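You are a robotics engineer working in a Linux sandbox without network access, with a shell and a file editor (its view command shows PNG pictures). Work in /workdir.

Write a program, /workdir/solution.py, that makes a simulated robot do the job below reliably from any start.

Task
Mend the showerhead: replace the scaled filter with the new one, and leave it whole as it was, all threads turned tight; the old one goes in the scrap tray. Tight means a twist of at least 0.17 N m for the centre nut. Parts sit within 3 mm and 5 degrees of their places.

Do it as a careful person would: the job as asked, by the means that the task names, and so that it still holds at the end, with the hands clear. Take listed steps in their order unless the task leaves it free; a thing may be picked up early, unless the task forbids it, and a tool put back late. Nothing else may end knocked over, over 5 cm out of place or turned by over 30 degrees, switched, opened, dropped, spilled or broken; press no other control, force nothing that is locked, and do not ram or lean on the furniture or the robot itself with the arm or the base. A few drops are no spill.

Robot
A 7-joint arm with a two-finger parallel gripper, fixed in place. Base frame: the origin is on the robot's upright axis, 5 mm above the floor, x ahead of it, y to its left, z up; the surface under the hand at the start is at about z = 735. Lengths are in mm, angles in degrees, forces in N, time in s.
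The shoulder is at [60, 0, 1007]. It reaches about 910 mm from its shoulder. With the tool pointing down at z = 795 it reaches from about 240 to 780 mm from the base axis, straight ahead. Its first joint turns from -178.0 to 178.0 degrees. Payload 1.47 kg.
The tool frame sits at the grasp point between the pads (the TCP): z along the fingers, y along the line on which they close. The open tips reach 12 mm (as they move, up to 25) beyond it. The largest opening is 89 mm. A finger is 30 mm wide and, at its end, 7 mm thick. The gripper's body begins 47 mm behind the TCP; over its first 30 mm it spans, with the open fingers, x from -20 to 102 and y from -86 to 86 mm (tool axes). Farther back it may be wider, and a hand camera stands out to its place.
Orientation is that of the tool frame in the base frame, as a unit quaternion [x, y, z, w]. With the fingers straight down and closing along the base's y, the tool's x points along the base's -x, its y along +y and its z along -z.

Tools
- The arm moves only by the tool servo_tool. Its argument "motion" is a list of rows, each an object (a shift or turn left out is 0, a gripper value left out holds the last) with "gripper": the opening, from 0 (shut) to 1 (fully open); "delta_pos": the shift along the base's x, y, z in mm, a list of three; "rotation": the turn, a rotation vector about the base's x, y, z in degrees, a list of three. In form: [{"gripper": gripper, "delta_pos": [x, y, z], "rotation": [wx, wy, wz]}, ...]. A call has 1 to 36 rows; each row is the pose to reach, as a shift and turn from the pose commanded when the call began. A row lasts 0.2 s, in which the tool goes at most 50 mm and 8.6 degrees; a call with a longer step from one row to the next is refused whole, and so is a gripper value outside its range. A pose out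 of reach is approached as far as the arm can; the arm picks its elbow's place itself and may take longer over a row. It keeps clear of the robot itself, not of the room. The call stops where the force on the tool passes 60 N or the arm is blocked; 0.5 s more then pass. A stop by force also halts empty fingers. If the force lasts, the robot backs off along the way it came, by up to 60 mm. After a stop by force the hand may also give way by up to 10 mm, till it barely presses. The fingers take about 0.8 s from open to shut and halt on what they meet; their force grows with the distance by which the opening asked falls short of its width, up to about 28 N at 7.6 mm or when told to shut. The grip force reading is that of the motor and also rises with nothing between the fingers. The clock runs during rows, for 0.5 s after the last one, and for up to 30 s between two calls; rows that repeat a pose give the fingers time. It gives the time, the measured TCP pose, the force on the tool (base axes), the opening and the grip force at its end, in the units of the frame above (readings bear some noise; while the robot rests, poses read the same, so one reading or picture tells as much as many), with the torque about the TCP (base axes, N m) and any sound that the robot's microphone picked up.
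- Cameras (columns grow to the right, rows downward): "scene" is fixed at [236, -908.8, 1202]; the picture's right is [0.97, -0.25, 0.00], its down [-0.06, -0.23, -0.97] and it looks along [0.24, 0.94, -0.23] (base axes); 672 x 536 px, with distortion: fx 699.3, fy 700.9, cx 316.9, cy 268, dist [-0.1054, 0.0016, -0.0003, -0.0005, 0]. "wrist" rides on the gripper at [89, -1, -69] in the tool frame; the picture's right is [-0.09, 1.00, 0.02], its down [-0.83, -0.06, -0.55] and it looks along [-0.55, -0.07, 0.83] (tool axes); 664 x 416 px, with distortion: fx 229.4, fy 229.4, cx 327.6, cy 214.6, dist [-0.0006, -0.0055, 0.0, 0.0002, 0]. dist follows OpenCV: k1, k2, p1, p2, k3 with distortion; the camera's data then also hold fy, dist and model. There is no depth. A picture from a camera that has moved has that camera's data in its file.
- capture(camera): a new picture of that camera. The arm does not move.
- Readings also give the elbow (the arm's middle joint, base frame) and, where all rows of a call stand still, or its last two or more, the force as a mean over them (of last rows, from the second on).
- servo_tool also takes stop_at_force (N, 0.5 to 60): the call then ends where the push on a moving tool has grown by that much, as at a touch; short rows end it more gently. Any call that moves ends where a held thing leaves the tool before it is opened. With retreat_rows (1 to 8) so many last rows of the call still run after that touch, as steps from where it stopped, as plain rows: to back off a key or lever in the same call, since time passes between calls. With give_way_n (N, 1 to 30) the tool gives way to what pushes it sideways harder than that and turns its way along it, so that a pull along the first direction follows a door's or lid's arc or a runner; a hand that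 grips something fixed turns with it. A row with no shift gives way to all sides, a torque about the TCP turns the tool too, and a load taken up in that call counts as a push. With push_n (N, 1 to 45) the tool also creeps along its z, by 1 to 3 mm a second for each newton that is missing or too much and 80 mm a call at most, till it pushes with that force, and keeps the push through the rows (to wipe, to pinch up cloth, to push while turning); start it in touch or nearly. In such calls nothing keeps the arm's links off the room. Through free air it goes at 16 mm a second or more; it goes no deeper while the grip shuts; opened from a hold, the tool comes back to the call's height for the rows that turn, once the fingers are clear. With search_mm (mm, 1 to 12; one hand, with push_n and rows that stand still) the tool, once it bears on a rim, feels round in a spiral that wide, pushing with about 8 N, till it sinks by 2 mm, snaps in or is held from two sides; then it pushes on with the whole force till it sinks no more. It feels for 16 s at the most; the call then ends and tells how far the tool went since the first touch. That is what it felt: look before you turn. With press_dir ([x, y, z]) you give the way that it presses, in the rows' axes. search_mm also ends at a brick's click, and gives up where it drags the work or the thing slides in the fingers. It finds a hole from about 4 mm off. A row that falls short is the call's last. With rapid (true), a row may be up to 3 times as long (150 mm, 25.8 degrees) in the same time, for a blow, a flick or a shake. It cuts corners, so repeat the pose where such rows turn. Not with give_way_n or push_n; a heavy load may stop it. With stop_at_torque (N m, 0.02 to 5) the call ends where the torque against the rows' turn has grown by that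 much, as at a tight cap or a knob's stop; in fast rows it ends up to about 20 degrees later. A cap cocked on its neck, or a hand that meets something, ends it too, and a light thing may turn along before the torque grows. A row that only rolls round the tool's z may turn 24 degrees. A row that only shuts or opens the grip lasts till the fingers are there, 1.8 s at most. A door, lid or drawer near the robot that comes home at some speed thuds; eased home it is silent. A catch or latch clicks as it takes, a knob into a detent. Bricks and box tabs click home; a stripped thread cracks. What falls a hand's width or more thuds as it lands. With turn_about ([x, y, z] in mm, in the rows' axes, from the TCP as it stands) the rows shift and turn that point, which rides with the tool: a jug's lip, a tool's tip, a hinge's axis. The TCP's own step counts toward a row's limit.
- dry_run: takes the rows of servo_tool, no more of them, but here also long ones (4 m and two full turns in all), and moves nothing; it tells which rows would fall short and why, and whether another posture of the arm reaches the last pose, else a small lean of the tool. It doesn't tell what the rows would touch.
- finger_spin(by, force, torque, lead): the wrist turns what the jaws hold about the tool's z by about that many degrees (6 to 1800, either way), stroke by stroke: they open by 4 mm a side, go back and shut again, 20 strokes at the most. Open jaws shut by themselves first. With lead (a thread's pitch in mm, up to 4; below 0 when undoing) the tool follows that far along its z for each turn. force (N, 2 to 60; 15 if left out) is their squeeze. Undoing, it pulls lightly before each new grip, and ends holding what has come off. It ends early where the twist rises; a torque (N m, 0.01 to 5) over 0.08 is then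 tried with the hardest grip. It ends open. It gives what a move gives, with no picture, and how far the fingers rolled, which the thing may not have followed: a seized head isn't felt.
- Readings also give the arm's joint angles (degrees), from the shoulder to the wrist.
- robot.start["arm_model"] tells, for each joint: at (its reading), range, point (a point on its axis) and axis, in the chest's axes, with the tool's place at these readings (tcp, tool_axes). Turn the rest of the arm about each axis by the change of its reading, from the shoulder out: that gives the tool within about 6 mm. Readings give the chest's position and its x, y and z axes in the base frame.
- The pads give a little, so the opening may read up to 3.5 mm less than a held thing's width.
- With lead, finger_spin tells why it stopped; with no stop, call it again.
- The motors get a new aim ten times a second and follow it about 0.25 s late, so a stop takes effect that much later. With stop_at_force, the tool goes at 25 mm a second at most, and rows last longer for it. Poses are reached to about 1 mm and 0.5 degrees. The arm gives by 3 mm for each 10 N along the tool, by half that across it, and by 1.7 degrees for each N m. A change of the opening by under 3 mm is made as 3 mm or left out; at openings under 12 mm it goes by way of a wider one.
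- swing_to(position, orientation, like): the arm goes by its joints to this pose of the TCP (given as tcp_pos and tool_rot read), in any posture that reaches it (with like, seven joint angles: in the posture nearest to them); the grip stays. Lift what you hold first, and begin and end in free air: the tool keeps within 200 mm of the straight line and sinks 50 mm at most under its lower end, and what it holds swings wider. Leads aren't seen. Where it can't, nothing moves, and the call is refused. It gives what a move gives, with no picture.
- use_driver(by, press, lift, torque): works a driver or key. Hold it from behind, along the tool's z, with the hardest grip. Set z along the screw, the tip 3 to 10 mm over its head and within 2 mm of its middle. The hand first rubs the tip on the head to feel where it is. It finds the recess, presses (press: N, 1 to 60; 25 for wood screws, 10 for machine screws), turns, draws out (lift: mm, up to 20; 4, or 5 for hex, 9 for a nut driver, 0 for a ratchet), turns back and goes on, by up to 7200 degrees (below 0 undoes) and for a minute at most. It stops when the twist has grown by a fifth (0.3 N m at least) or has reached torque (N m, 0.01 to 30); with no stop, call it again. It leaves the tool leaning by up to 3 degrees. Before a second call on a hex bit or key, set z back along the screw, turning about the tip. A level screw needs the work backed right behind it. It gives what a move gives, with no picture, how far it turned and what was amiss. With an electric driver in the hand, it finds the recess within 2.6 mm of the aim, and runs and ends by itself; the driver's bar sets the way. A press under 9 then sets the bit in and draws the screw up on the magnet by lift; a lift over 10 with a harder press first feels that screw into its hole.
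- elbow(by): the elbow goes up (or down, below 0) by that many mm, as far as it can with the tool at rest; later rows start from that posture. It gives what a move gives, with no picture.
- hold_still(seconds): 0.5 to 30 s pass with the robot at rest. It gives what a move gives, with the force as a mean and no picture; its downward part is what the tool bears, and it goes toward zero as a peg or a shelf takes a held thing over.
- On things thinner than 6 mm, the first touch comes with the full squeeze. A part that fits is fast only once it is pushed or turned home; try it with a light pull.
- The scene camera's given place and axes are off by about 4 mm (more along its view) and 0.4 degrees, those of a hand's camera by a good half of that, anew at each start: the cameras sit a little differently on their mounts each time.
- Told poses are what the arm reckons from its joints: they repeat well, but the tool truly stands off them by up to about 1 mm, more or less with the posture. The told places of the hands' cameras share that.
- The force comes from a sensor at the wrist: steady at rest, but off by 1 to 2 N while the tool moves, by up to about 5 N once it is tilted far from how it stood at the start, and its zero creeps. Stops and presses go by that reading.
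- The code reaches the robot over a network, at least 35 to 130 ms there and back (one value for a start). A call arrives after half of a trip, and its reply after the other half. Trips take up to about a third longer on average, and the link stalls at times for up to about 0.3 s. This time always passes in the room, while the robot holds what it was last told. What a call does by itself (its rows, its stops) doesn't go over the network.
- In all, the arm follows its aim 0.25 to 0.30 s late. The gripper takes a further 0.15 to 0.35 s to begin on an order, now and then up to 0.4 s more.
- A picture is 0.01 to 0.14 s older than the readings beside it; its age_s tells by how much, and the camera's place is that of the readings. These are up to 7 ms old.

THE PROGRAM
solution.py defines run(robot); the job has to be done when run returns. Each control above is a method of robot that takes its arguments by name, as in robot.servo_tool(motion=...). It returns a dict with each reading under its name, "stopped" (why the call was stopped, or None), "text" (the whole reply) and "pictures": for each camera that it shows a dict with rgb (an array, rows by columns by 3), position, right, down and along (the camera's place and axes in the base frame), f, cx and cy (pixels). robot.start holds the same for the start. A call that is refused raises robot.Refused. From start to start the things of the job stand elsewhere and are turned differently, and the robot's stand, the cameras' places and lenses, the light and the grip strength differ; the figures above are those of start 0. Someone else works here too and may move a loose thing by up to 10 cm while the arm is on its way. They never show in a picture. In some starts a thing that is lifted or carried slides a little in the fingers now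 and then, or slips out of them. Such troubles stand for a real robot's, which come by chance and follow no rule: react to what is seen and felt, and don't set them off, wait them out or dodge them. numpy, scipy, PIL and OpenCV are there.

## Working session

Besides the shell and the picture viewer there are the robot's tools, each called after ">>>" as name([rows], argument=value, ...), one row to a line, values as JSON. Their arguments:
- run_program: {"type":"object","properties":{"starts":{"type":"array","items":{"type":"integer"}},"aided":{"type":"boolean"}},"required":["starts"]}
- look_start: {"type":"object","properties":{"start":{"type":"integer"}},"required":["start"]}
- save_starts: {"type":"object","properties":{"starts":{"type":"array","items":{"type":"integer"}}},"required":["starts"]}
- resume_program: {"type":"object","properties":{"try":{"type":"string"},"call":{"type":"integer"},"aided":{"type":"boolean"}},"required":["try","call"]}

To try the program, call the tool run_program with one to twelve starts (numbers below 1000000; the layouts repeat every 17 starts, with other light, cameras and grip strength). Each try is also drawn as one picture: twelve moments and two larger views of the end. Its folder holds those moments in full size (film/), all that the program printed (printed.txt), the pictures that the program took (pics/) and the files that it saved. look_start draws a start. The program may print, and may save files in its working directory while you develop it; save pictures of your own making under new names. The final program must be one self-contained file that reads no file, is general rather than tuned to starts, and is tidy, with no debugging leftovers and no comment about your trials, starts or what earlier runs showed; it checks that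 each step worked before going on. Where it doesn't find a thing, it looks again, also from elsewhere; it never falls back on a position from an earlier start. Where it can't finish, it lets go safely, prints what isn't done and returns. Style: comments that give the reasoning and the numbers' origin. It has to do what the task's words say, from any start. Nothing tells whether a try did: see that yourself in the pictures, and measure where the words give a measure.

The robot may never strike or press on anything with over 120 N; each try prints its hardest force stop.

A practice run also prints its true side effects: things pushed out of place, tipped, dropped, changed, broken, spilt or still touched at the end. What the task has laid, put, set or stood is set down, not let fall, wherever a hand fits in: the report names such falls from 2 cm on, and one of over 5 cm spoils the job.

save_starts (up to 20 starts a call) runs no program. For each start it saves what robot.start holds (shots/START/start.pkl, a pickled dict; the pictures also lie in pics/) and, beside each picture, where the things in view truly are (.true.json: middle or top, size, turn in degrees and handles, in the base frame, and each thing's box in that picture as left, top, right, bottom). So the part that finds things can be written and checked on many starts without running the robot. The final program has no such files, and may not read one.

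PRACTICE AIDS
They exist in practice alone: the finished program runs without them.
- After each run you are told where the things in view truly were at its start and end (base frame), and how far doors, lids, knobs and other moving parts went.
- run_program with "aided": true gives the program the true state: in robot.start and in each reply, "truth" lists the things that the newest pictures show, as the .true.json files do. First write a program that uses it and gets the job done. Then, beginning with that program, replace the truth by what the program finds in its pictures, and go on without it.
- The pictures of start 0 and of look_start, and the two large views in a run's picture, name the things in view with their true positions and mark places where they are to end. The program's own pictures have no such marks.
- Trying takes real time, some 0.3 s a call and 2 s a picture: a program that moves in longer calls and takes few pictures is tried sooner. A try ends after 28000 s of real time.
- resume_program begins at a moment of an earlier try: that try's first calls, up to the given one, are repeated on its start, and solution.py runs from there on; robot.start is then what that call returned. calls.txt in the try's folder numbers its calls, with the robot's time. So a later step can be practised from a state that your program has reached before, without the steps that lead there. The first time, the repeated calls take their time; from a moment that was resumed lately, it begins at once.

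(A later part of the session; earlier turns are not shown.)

View /workdir/tmp/w0.png

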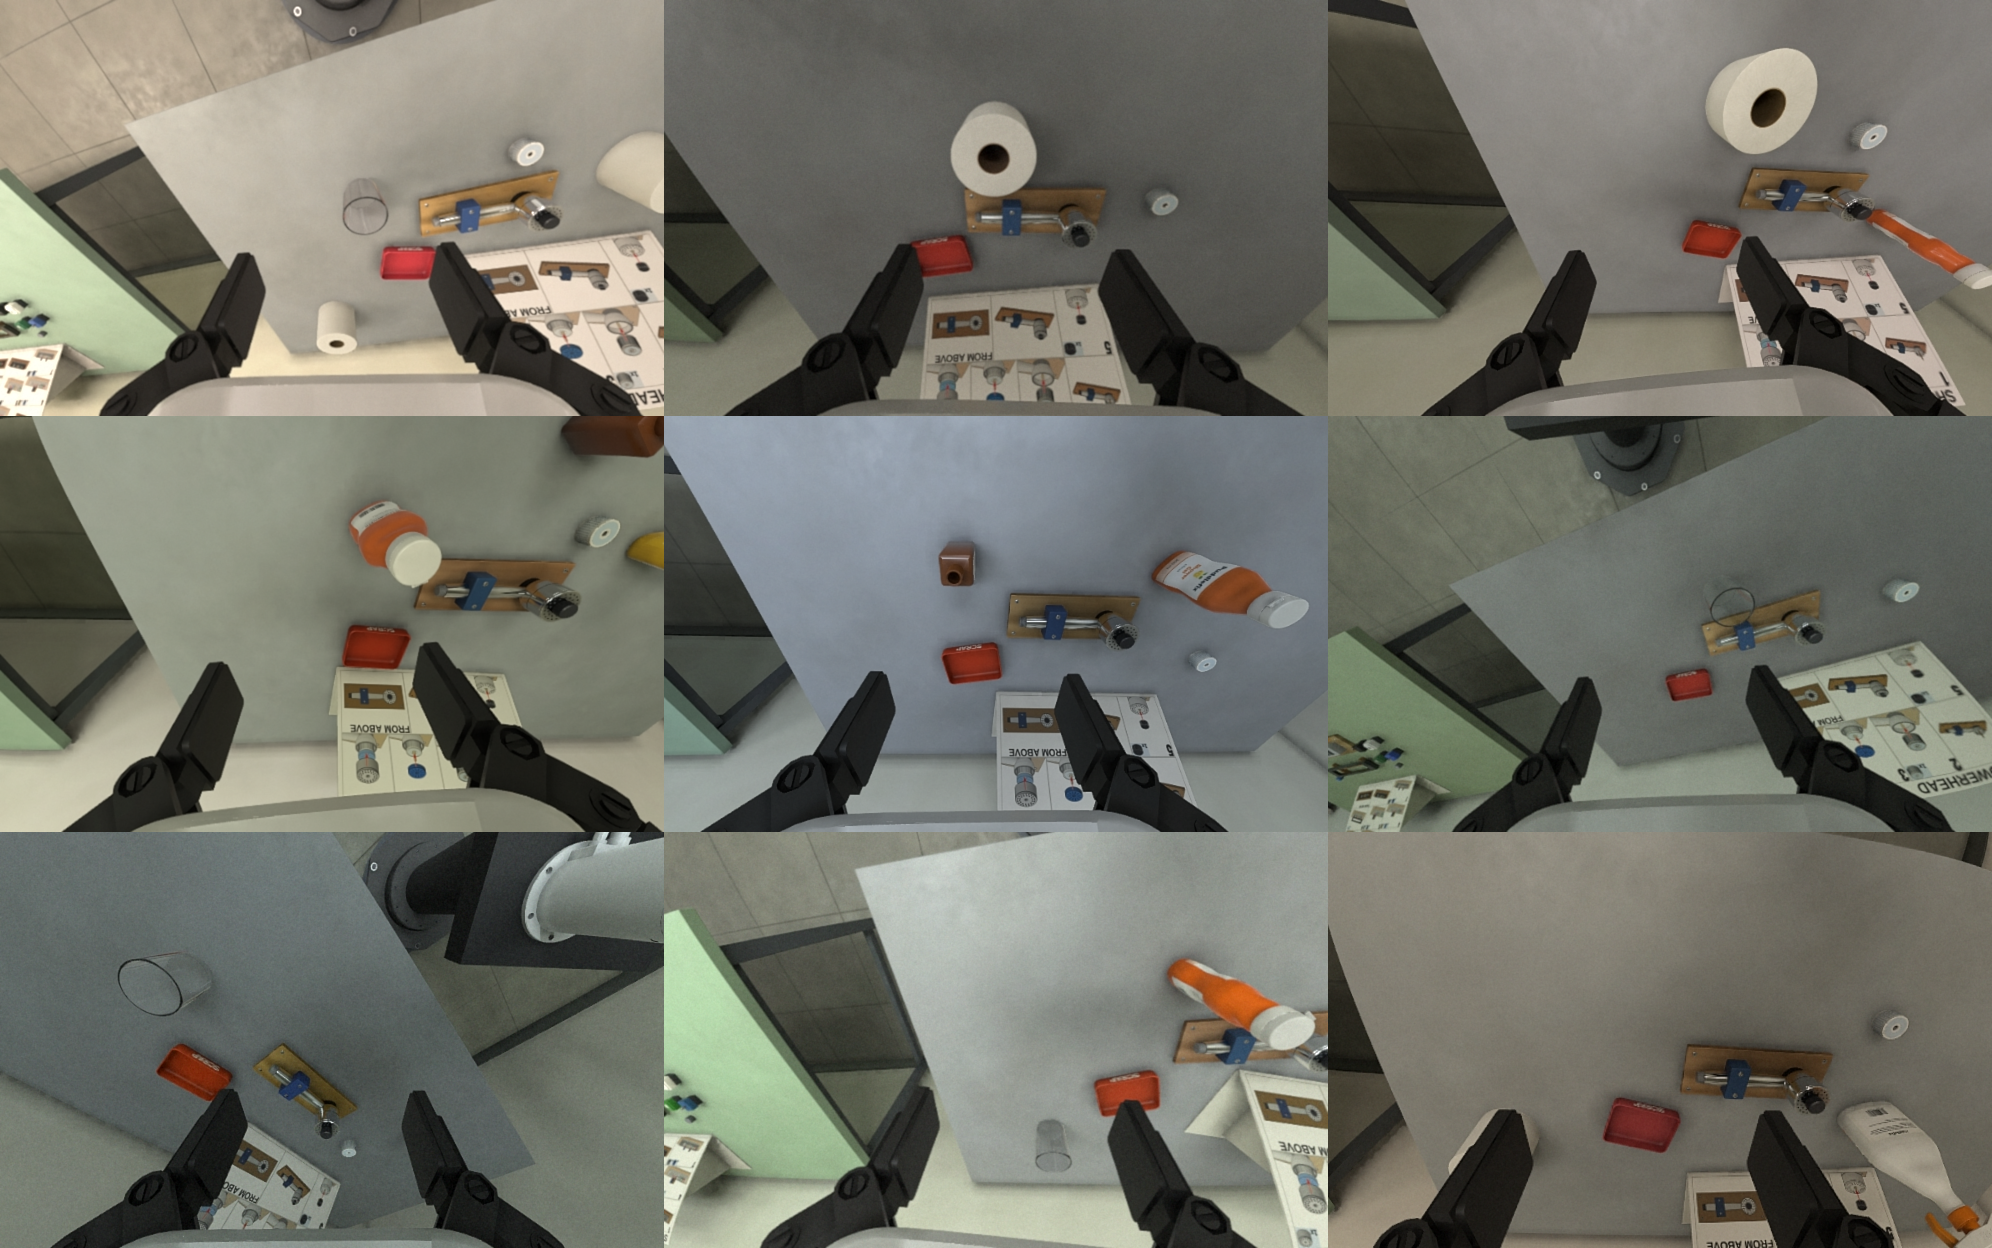

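View /workdir/tmp/s0.png

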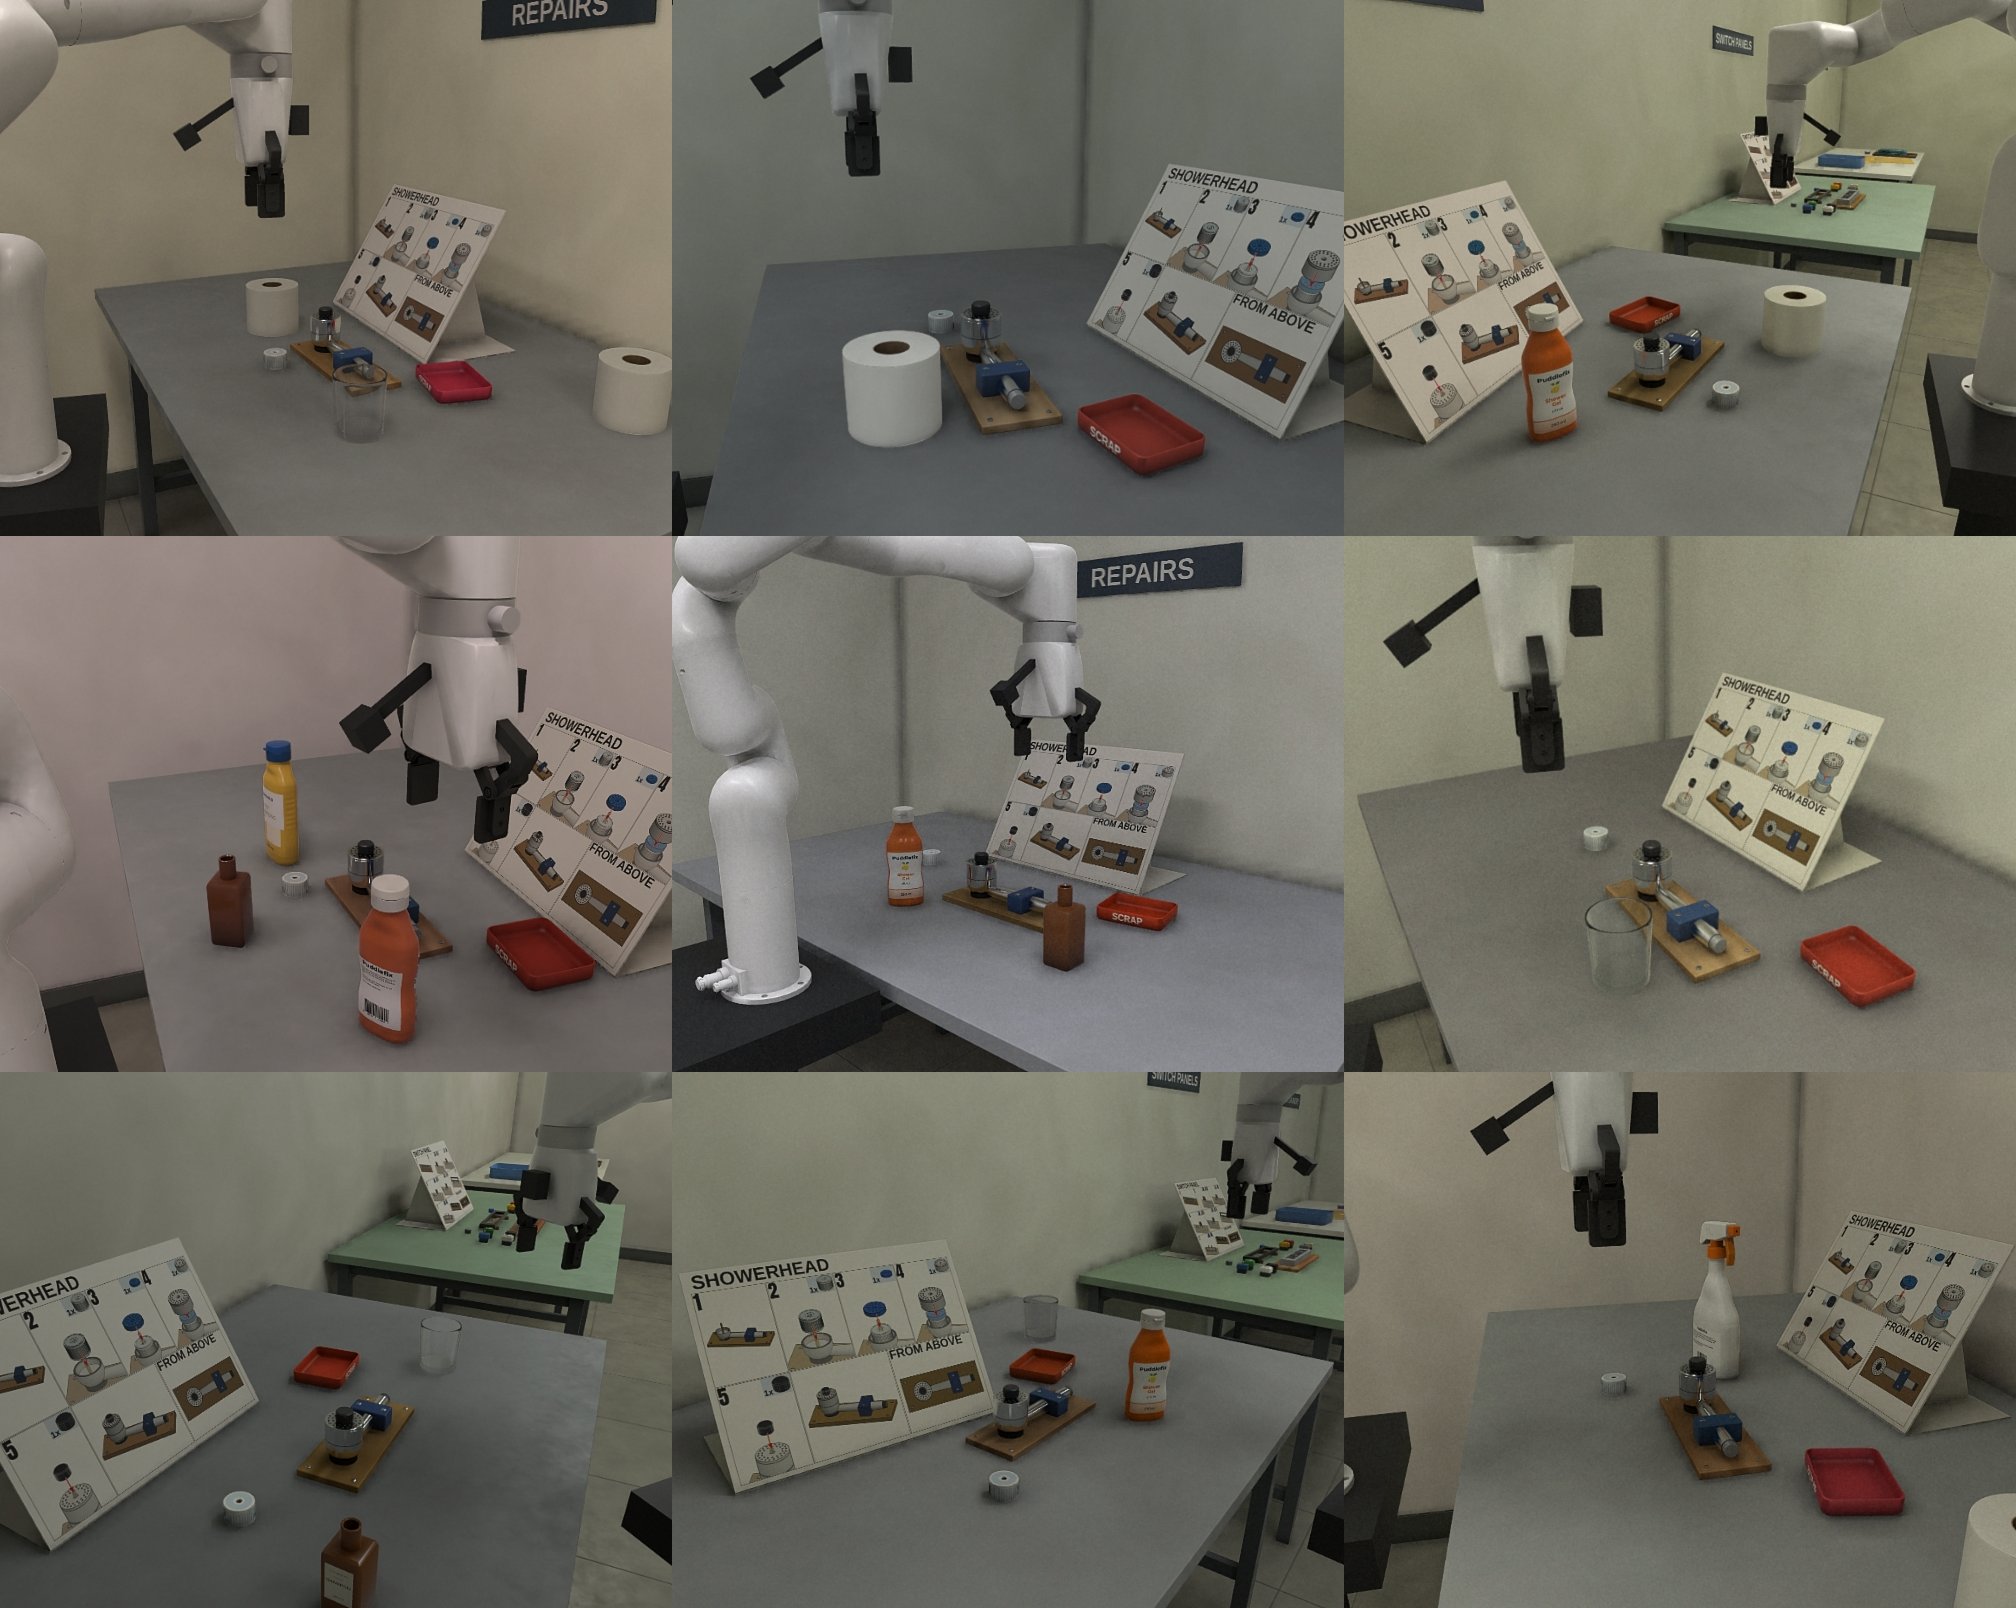

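View /workdir/tmp/w1.png

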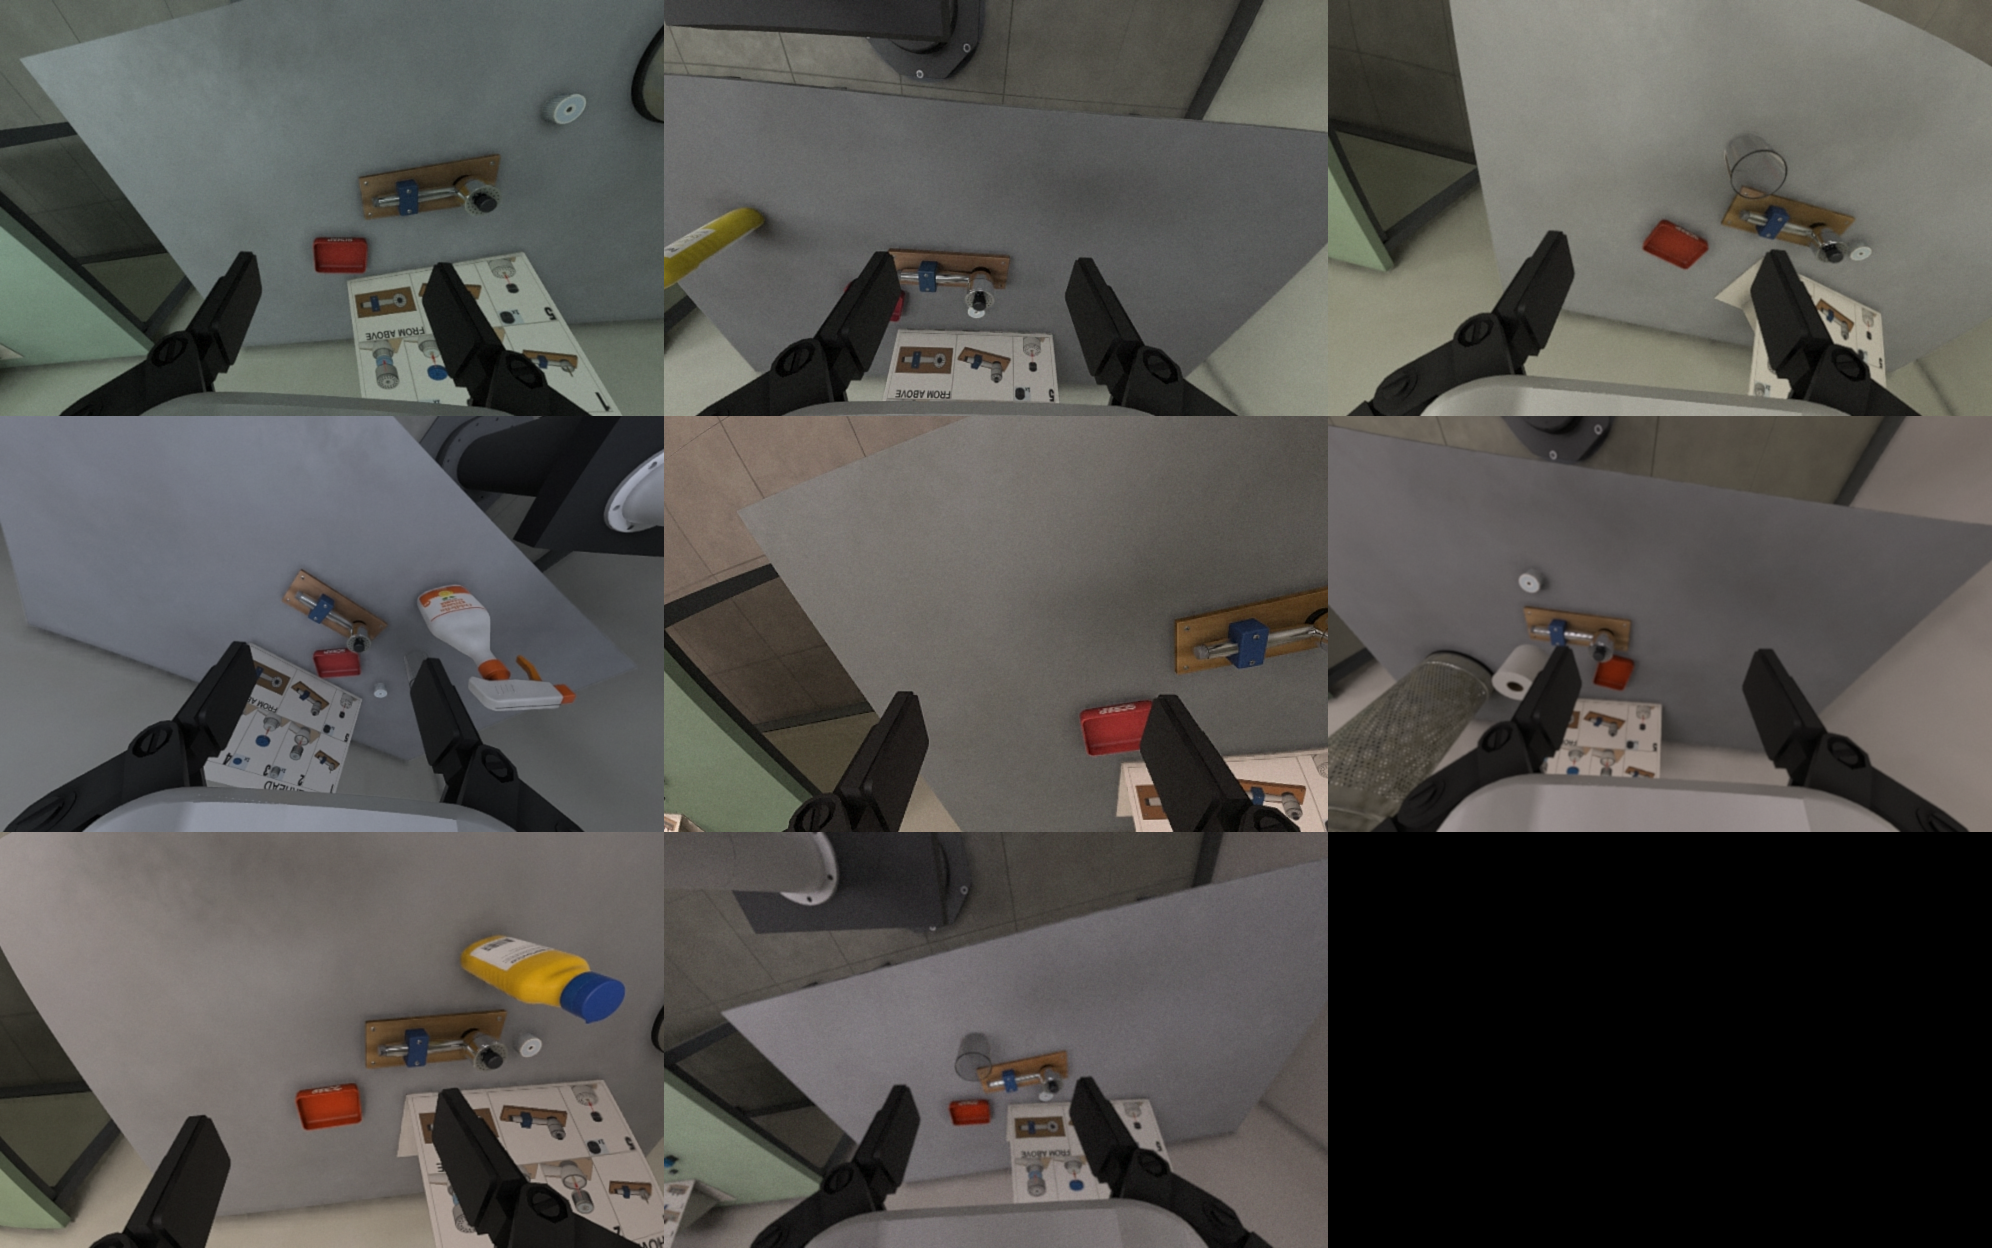

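View /workdir/tmp/s1.png

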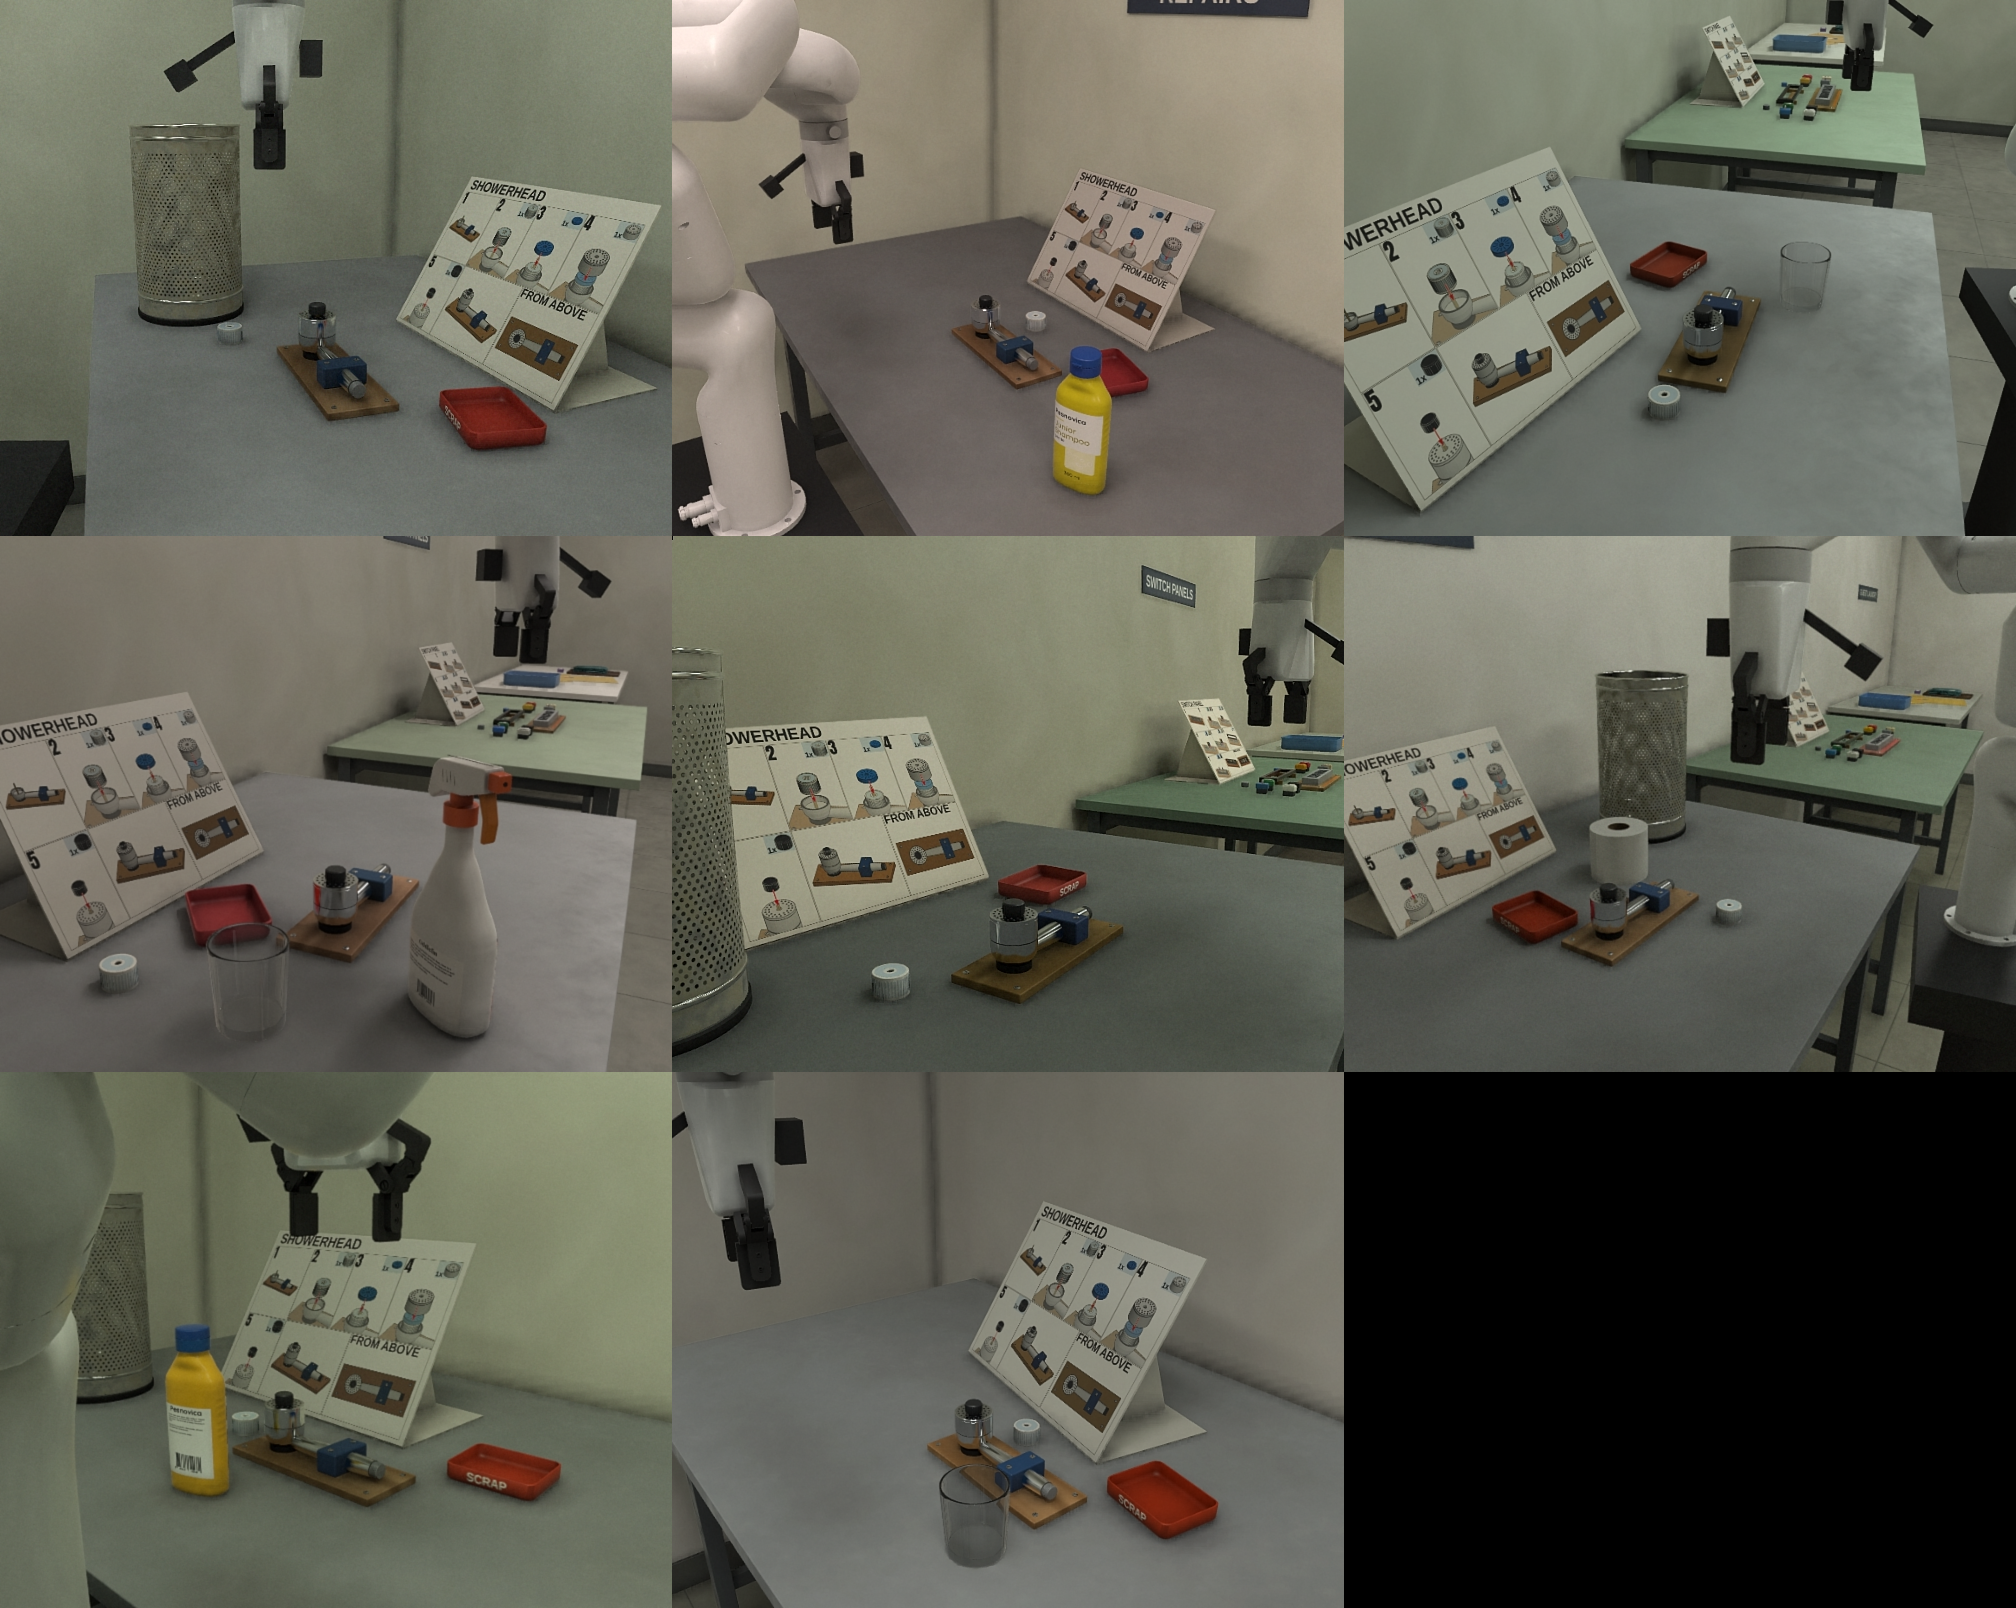

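```bash
mkdir -p /workdir/dev && cd /workdir && cat > dev/base.py <<'E'
import numpy as np, cv2, pickle, time
from scipy.spatial.transform import Rotation as Rot
DOWN = Rot.from_quat([0,1,0,0])
def yawrot(yaw, pitch=0):
    return Rot.from_euler('z', yaw, degrees=True)*Rot.from_euler('y', pitch, degrees=True)*DOWN
def reach(w):
    return 12+np.sqrt(55**2-(35.465-(89-w)/2)**2)-42.039
class Arm:
    def __init__(s, robot):
        s.r=robot; s.last=robot.start; s.sync(); s.truth={}; s.upd(robot.start); s.n=0
    def sync(s):
        s.p=np.array(s.last['tcp_pos'],float); s.R=Rot.from_quat(s.last['tool_rot'])
    def upd(s,r):
        for t in r.get('truth',[]) if isinstance(r.get('truth'),list) else (r.get('truth') or {}).get('things',[]):
            s.truth[t['name']]=t
    def call(s,name,show=True,**k):
        r=getattr(s.r,name)(**k)
        if 'tcp_pos' in r: s.last=r
        s.upd(r)
        if show: print('>>',name,{a:b for a,b in k.items() if a!='motion'},'\n  ',r['text'].replace('\n',' | '),'| keys',[x for x in r if x not in ('stopped','text','t','tcp_pos','tool_rot','contact_force','torque','opening','gripper_force','joint angles','elbow','chest position','chest axes')], list(r.get('pictures',{})))
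        return r
    def move(s,p=None,R=None,g=None,step=40,rstep=8,hold=0,show=False,**k):
        p=s.p if p is None else np.array(p,float); R=s.R if R is None else R
        d=p-s.p; w=(R*s.R.inv()).as_rotvec(degrees=True)
        n=int(max(1,np.ceil(np.linalg.norm(d)/step),np.ceil(np.linalg.norm(w)/rstep)))
        n=min(n,36-hold)
        rows=[]
        for i in list(range(1,n+1))+[n]*hold:
            row={'delta_pos':list(map(float,d*i/n)),'rotation':list(map(float,w*i/n))}
            if g is not None: row['gripper']=float(np.clip(g/89,0,1))
            rows.append(row)
        r=s.call('servo_tool',show=show,motion=rows,**k)
        if r['stopped']: print('STOPPED',r['stopped']); s.sync()
        else: s.p=p; s.R=R
        print('  mv',np.round(p,1),'->',r['tcp_pos'],'F',r['contact_force'],'T',r['torque'],'o',r['opening'],r['gripper_force'],'t',r['t'])
        return r
    def snap(s,tag,cam='wrist'):
        r=s.call('capture',show=False,camera=cam)
        pickle.dump({'pic':r['pictures'][cam],'truth':r.get('truth'),'state':{k:v for k,v in s.last.items() if k!='pictures'}},open(f'snap_{s.n:03d}_{tag}.pkl','wb')); s.n+=1
        return r
E
cat > dev/e1.py <<'E'
def run(robot):
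    import os,sys
    print(os.getcwd(), [m for m in dir(robot) if not m.startswith('_')])
    a=Arm(robot)
    print(robot.start['truth'])
    nut=a.truth['centre nut']; c=np.array(nut['centre'])
    a.move([c[0],c[1],1050],show=True)
    r=a.snap('hi'); print(r.keys(), r['text'])
    a.move([c[0]+130,c[1],980],yawrot(10,-25))
    a.snap('leaf')
    a.move([c[0]+170,c[1]-40,960],yawrot(10,-25))
    a.snap('leaf')
    a.move([c[0],c[1],950],yawrot(0))
    a.snap('h950')
    a.move([c[0],c[1],880])
    a.snap('h880')
    z=nut['foot_top_z'][0]+25+2.5
    a.move([c[0],c[1],z],g=45,show=True)
    a.snap('at');a.snap('at','scene')
    a.move(g=0,show=True)
    a.snap('grip')
    r=a.call('finger_spin',by=-1800,force=28,lead=-1.5)
    a.snap('spun');a.snap('spun','scene')
    print(a.truth)
E
cat dev/base.py dev/e1.py > solution.py
```

```text
(no output)
```

>>> run_program(starts=[0], aided=true)

```text
start 0: the program ran to its end; ended at 78 s after 18 calls; force stops 0; side effects: the hand isn't clear of sh face; sh nut was turned back after it was tightened; picture: runs/002_start0/film.png
truly, at the start (base frame, mm): filter middle [464.0, 285.0, 749.0], turned -76.0 degrees; spray face middle [568.0, 317.0, 800.0], turned -80.0 degrees; centre nut middle [568.0, 317.0, 822.0], turned 40.0 degrees; scrap top [733.0, 103.0, 739.0], turned -93.0 degrees; emptied perforated bin middle [646.0, -206.0, 915.0], turned 95.0 degrees
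truly, at the end (base frame, mm): filter middle [464.0, 285.0, 749.0], turned -76.0 degrees; spray face middle [568.0, 317.0, 800.0], turned -80.0 degrees; centre nut middle [568.0, 317.0, 824.0], turned 83.0 degrees; scrap top [733.0, 103.0, 739.0], turned -93.0 degrees; toilet roll middle [501.0, 501.0, 784.0], turned 78.0 degrees; leaflet middle [803.0, 439.0, 876.0], turned -83.0 degrees; scrap tray middle [733.0, 103.0, 747.0], turned -93.0 degrees; spray bottle middle [495.0, 734.0, 870.0], turned -12.0 degrees
0.23, -0.77, 0.29] | torque: [-0.07, -0.03, -0.02] | opening: 25.2 | gripper_force: 27.9 | joint angles: [169.5, -48.3, -122.6, 91.4, -43.9, 65.4, -122.5] | elbow: [302.1, 0.1, 1180.8] | joints allow a turn about the tool's z of: [300.0, -60.0] | chest position: [-0.3, -0.0, 1007.1] | chest axes: [[1.0, 0.0, 0.0], [0.0, 1.0, 0.0], [0.0, 0.0, 1.0]] | keys ['mean force', "joints allow a turn about the tool's z of", 'truth', 'pictures'] []
  mv [568.  317.  841.5] -> [567.6, 316.4, 841.4] F [-0.6, -2.1, 0.7] T [-0.07, -0.03, -0.02] o 25.2 27.9 t 12.4
>> finger_spin {'by': -1800, 'force': 28, 'lead': -1.5} 
   t: 77.9 | tcp_pos: [568.3, 315.9, 844.6] | tool_rot: [-0.339, 0.941, 0.001, 0.0] | contact_force: [-0.1, 0.1, 0.0] | mean force: [-0.1, 0.17, 0.05] | torque: [-0.02, -0.03, 0.0] | opening: 38.4 | gripper_force: 0.1 | joint angles: [160.7, -69.5, -97.4, 89.0, -69.2, 83.4, -152.5] | elbow: [339.0, -42.1, 1102.9] | chest position: [-0.3, -0.0, 1007.1] | chest axes: [[1.0, 0.0, 0.0], [0.0, 1.0, 0.0], [0.0, 0.0, 1.0]] | fingers rolled: -760.0 | strokes: 5 | keys ['mean force', 'fingers rolled', 'strokes', 'truth', 'pictures'] []
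{'filter': {'name': 'filter', 'centre': [464.0, 285.0, 749.0], 'size': [42.0, 42.0, 28.0], 'yaw': -76.0, 'tilt': 0, 'foot_top_z': [735.0, 763.0]}, 'spray face': {'name': 'spray face', 'centre': [568.0, 317.0, 800.0], 'size': [57.0, 57.0, 29.0], 'yaw': -80.0, 'tilt': 0, 'foot_top_z': [785.0, 814.0]}, 'centre nut': {'name': 'centre nut', 'centre': [568.0, 317.0, 824.0], 'size': [26.0, 26.0, 15.0], 'yaw': 83.0, 'tilt': 0, 'foot_top_z': [816.0, 831.0]}, 'scrap': {'name': 'scrap', 'top': [733.0, 103.0, 739.0], 'size': [117.0, 91.0], 'yaw': -93.0}, 'emptied perforated bin': {'name': 'emptied perforated bin', 'centre': [646.0, -206.0, 915.0], 'size': [202.0, 202.0, 360.0], 'yaw': 95.0, 'tilt': 0, 'foot_top_z': [735.0, 1095.0]}, 'toilet roll': {'name': 'toilet roll', 'centre': [501.0, 501.0, 784.0], 'size': [112.0, 112.0, 98.0], 'yaw': 78.0, 'tilt': 0, 'foot_top_z': [735.0, 833.0]}, 'leaflet': {'name': 'leaflet', 'centre': [803.0, 439.0, 876.0], 'size': [444.0, 204.0, 281.0], 'yaw': -83.0, 'tilt': 0, 'foot_top_z': [735.0, 1016.0]}, 'scrap tray': {'name': 'scrap tray', 'centre': [733.0, 103.0, 747.0], 'size': [123.0, 97.0, 24.0], 'yaw': -93.0, 'tilt': 0, 'foot_top_z': [735.0, 759.0]}, 'spray bottle': {'name': 'spray bottle', 'centre': [495.0, 734.0, 870.0], 'size': [111.0, 58.0, 270.0], 'yaw': -12.0, 'tilt': 0, 'foot_top_z': [735.0, 1005.0]}}
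```

```bash
cd /workdir && ls runs; ls -R runs/002_start0; cat runs/002_start0/printed.txt | cut -c1-900; cat runs/002_start0/calls.txt
```

```text
002_start0
runs/002_start0:
calls.txt
film
film.png
pics
printed.txt
snap_000_hi.pkl
snap_001_leaf.pkl
snap_002_leaf.pkl
snap_003_h950.pkl
snap_004_h880.pkl
snap_005_at.pkl
snap_006_at.pkl
snap_007_grip.pkl
snap_008_spun.pkl
snap_009_spun.pkl
solution.py

runs/002_start0/film:
00_0s.png
01_0s.png
02_6s.png
03_6s.png
04_11s.png
05_11s.png
06_78s.png
07_78s.png
08_78s.png
09_78s.png
10_78s.png
11_78s.png

runs/002_start0/pics:
000_scene.json
000_scene.png
000_wrist.json
000_wrist.png
002_wrist.json
002_wrist.png
004_wrist.json
004_wrist.png
007_wrist.json
007_wrist.png
009_wrist.json
009_wrist.png
011_wrist.json
011_wrist.png
013_wrist.json
013_wrist.png
014_scene.json
014_scene.png
016_wrist.json
016_wrist.png
019_wrist.json
019_wrist.png
020_scene.json
020_scene.png
/workdir/runs/002_start0 ['Refused', 'start']
[{'name': 'filter', 'centre': [464.0, 285.0, 749.0], 'size': [42.0, 42.0, 28.0], 'yaw': -76.0, 'tilt': 0, 'foot_top_z': [735.0, 763.0]}, {'name': 'spray face', 'centre': [568.0, 317.0, 800.0], 'size': [57.0, 57.0, 29.0], 'yaw': -80.0, 'tilt': 0, 'foot_top_z': [785.0, 814.0]}, {'name': 'centre nut', 'centre': [568.0, 317.0, 822.0], 'size': [26.0, 26.0, 15.0], 'yaw': 40.0, 'tilt': 0, 'foot_top_z': [814.0, 829.0]}, {'name': 'scrap', 'top': [733.0, 103.0, 739.0], 'size': [117.0, 91.0], 'yaw': -93.0}, {'name': 'emptied perforated bin', 'centre': [646.0, -206.0, 915.0], 'size': [202.0, 202.0, 360.0], 'yaw': 95.0, 'tilt': 0, 'foot_top_z': [735.0, 1095.0]}]
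>> servo_tool {} 
   t: 3.0 | tcp_pos: [568.4, 316.0, 1049.8] | tool_rot: [0.002, 1.0, -0.001, 0.0] | contact_force: [0.2, -0.5, 0.2] | torque: [0.07, 0.02, -0.01] | opening: 88.8 | gripper_force: 0.0 | joint angles: [175.5, -37.9, -119.5, 67.2, -32.4, 91.6, -130.9] | elbow: [263.1, 30.0, 1221.9] | joints allow a turn about the tool's z of: [300.0, -50.0] | chest position: [-0.3, -0.0, 1007.1] | chest axes: [[1.0, 0.0001, 0.0], [-0.0001, 1.0, 0.0001], [0.0, -0.0001, 1.0]] | keys ["joints allow a turn about the tool's z of", 'truth', 'pictures'] []
  mv [ 568.  317. 1050.] -> [568.4, 316.0, 1049.8] F [0.2, -0.5, 0.2] T [0.07, 0.02, -0.01] o 88.8 0.0 t 3.0
dict_keys(['stopped', 'text', 'taken', 'truth', 'pictures']) taken
  mv [698. 317. 980.] -> [696.8, 317.4, 980.5] F [-0.7, -0.1, 0.3] T [0.03, -0.08, 0.01] o 88.8 0.2 t 4.6
  mv [738. 277. 960.] -> [737.8, 276.8, 959.7] F [-0.7, -0.1, 0.2] T [0.01, -0.09, 0.0] o 88.8 0.1 t 5.8
  mv [568. 317. 950.] -> [567.3, 317.6, 950.5] F [0.3, 0.0, 0.2] T [0.0, 0.03, 0.0] o 88.8 0.0 t 7.8
  mv [568. 317. 880.] -> [567.2, 317.9, 880.1] F [0.0, 0.2, 0.1] T [-0.02, -0.02, 0.02] o 88.8 0.1 t 8.9
>> servo_tool {} 
   t: 10.6 | tcp_pos: [567.3, 317.1, 841.4] | tool_rot: [0.0, 1.0, 0.0, 0.0] | contact_force: [0.0, 0.2, 0.0] | torque: [-0.03, -0.01, 0.0] | opening: 45.2 | gripper_force: 0.1 | joint angles: [169.4, -48.3, -122.5, 91.4, -43.9, 65.3, -122.5] | elbow: [302.1, 0.1, 1180.8] | joints allow a turn about the tool's z of: [300.0, -60.0] | chest position: [-0.3, -0.0, 1007.1] | chest axes: [[1.0, 0.0, 0.0], [0.0, 1.0, 0.0], [0.0, 0.0, 1.0]] | keys ["joints allow a turn about the tool's z of", 'truth', 'pictures'] []
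  mv [568.  317.  841.5] -> [567.3, 317.1, 841.4] F [0.0, 0.2, 0.0] T [-0.03, -0.01, 0.0] o 45.2 0.1 t 10.6
>> servo_tool {} 
   t: 12.4 | tcp_pos: [567.6, 316.4, 841.4] | tool_rot: [0.0, 1.0, -0.002, 0.0] | contact_force: [-0.6, -2.1, 0.7] | mean force: [-0.23, -0.77, 0.29] | torque: [-0.07, -0.03, -0.02] | opening: 25.2 | gripper_force: 27.9 | joint angles: [169.5, -48.3, -122.6, 91.4, -43.9, 65.4, -122.5] | elbow: [302.1, 0.1, 1180.8] | joints allow a turn about the tool's z of: [300.0, -60.0] | chest position: [-0.3, -0.0, 1007.1] | chest axes: [[1.0, 0.0, 0.0], [0.0, 1.0, 0.0], [0.0, 0.0, 1.0]] | keys ['mean force', "joints allow a turn about the tool's z of", 'truth', 'pictures'] []
  mv [568.  317.  841.5] -> [567.6, 316.4, 841.4] F [-0.6, -2.1, 0.7] T [-0.07, -0.03, -0.02] o 25.2 27.9 t 12.4
>> finger_spin {'by': -1800, 'force': 28, 'lead': -1.5} 
   t: 77.9 | tcp_pos: [568.3, 315.9, 844.6] | tool_rot: [-0.339, 0.941, 0.001, 0.0] | contact_force: [-0.1, 0.1, 0.0] | mean force: [-0.1, 0.17, 0.05] | torque: [-0.02, -0.03, 0.0] | opening: 38.4 | gripper_force: 0.1 | joint angles: [160.7, -69.5, -97.4, 89.0, -69.2, 83.4, -152.5] | elbow: [339.0, -42.1, 1102.9] | chest position: [-0.3, -0.0, 1007.1] | chest axes: [[1.0, 0.0, 0.0], [0.0, 1.0, 0.0], [0.0, 0.0, 1.0]] | fingers rolled: -760.0 | strokes: 5 | keys ['mean force', 'fingers rolled', 'strokes', 'truth', 'pictures'] []
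{'filter': {'name': 'filter', 'centre': [464.0, 285.0, 749.0], 'size': [42.0, 42.0, 28.0], 'yaw': -76.0, 'tilt': 0, 'foot_top_z': [735.0, 763.0]}, 'spray face': {'name': 'spray face', 'centre': [568.0, 317.0, 800.0], 'size': [57.0, 57.0, 29.0], 'yaw': -80.0, 'tilt': 0, 'foot_top_z': [785.0, 814.0]}, 'centre nut': {'name': 'centre nut', 'centre': [568.0, 317.0, 824.0], 'size': [26.0, 26.0, 15.0], 'yaw': 83.0, 'tilt': 0, 'foot_top_z': [816.0, 831.0]}, 'scrap': {'name': 'scrap', 'top': [733.0, 103.0, 739.0], 'size': [117.0, 91.0], 'yaw': -93.0}, 'emptied perforated bin': {'name': 'emptied perforated bin', 'centre': [646.0, -206.0, 915.0], 'size': [202.0, 202.0, 360.0], 'yaw': 95.0, 'tilt': 0, 'foot_top_z': [735.0, 1095.0]}, 'toilet roll': {'name': 'toilet roll', 'centre': [501.0, 501.0, 784.0], 'size': [112.0, 112.0, 98.0], 'yaw': 78.0, 'tilt': 0, 'foot_top_z': [735.0, 833.0]}, 'leaflet': {
1 3.0 s servo_tool
2 3.1 s capture
3 4.6 s servo_tool
4 4.7 s capture
5 5.8 s servo_tool
6 6.0 s capture
7 7.8 s servo_tool
8 7.9 s capture
9 8.9 s servo_tool
10 9.1 s capture
11 10.6 s servo_tool
12 10.7 s capture
13 10.9 s capture
14 12.4 s servo_tool
15 12.5 s capture
16 77.9 s finger_spin
17 78.0 s capture
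18 78.1 s capture
```

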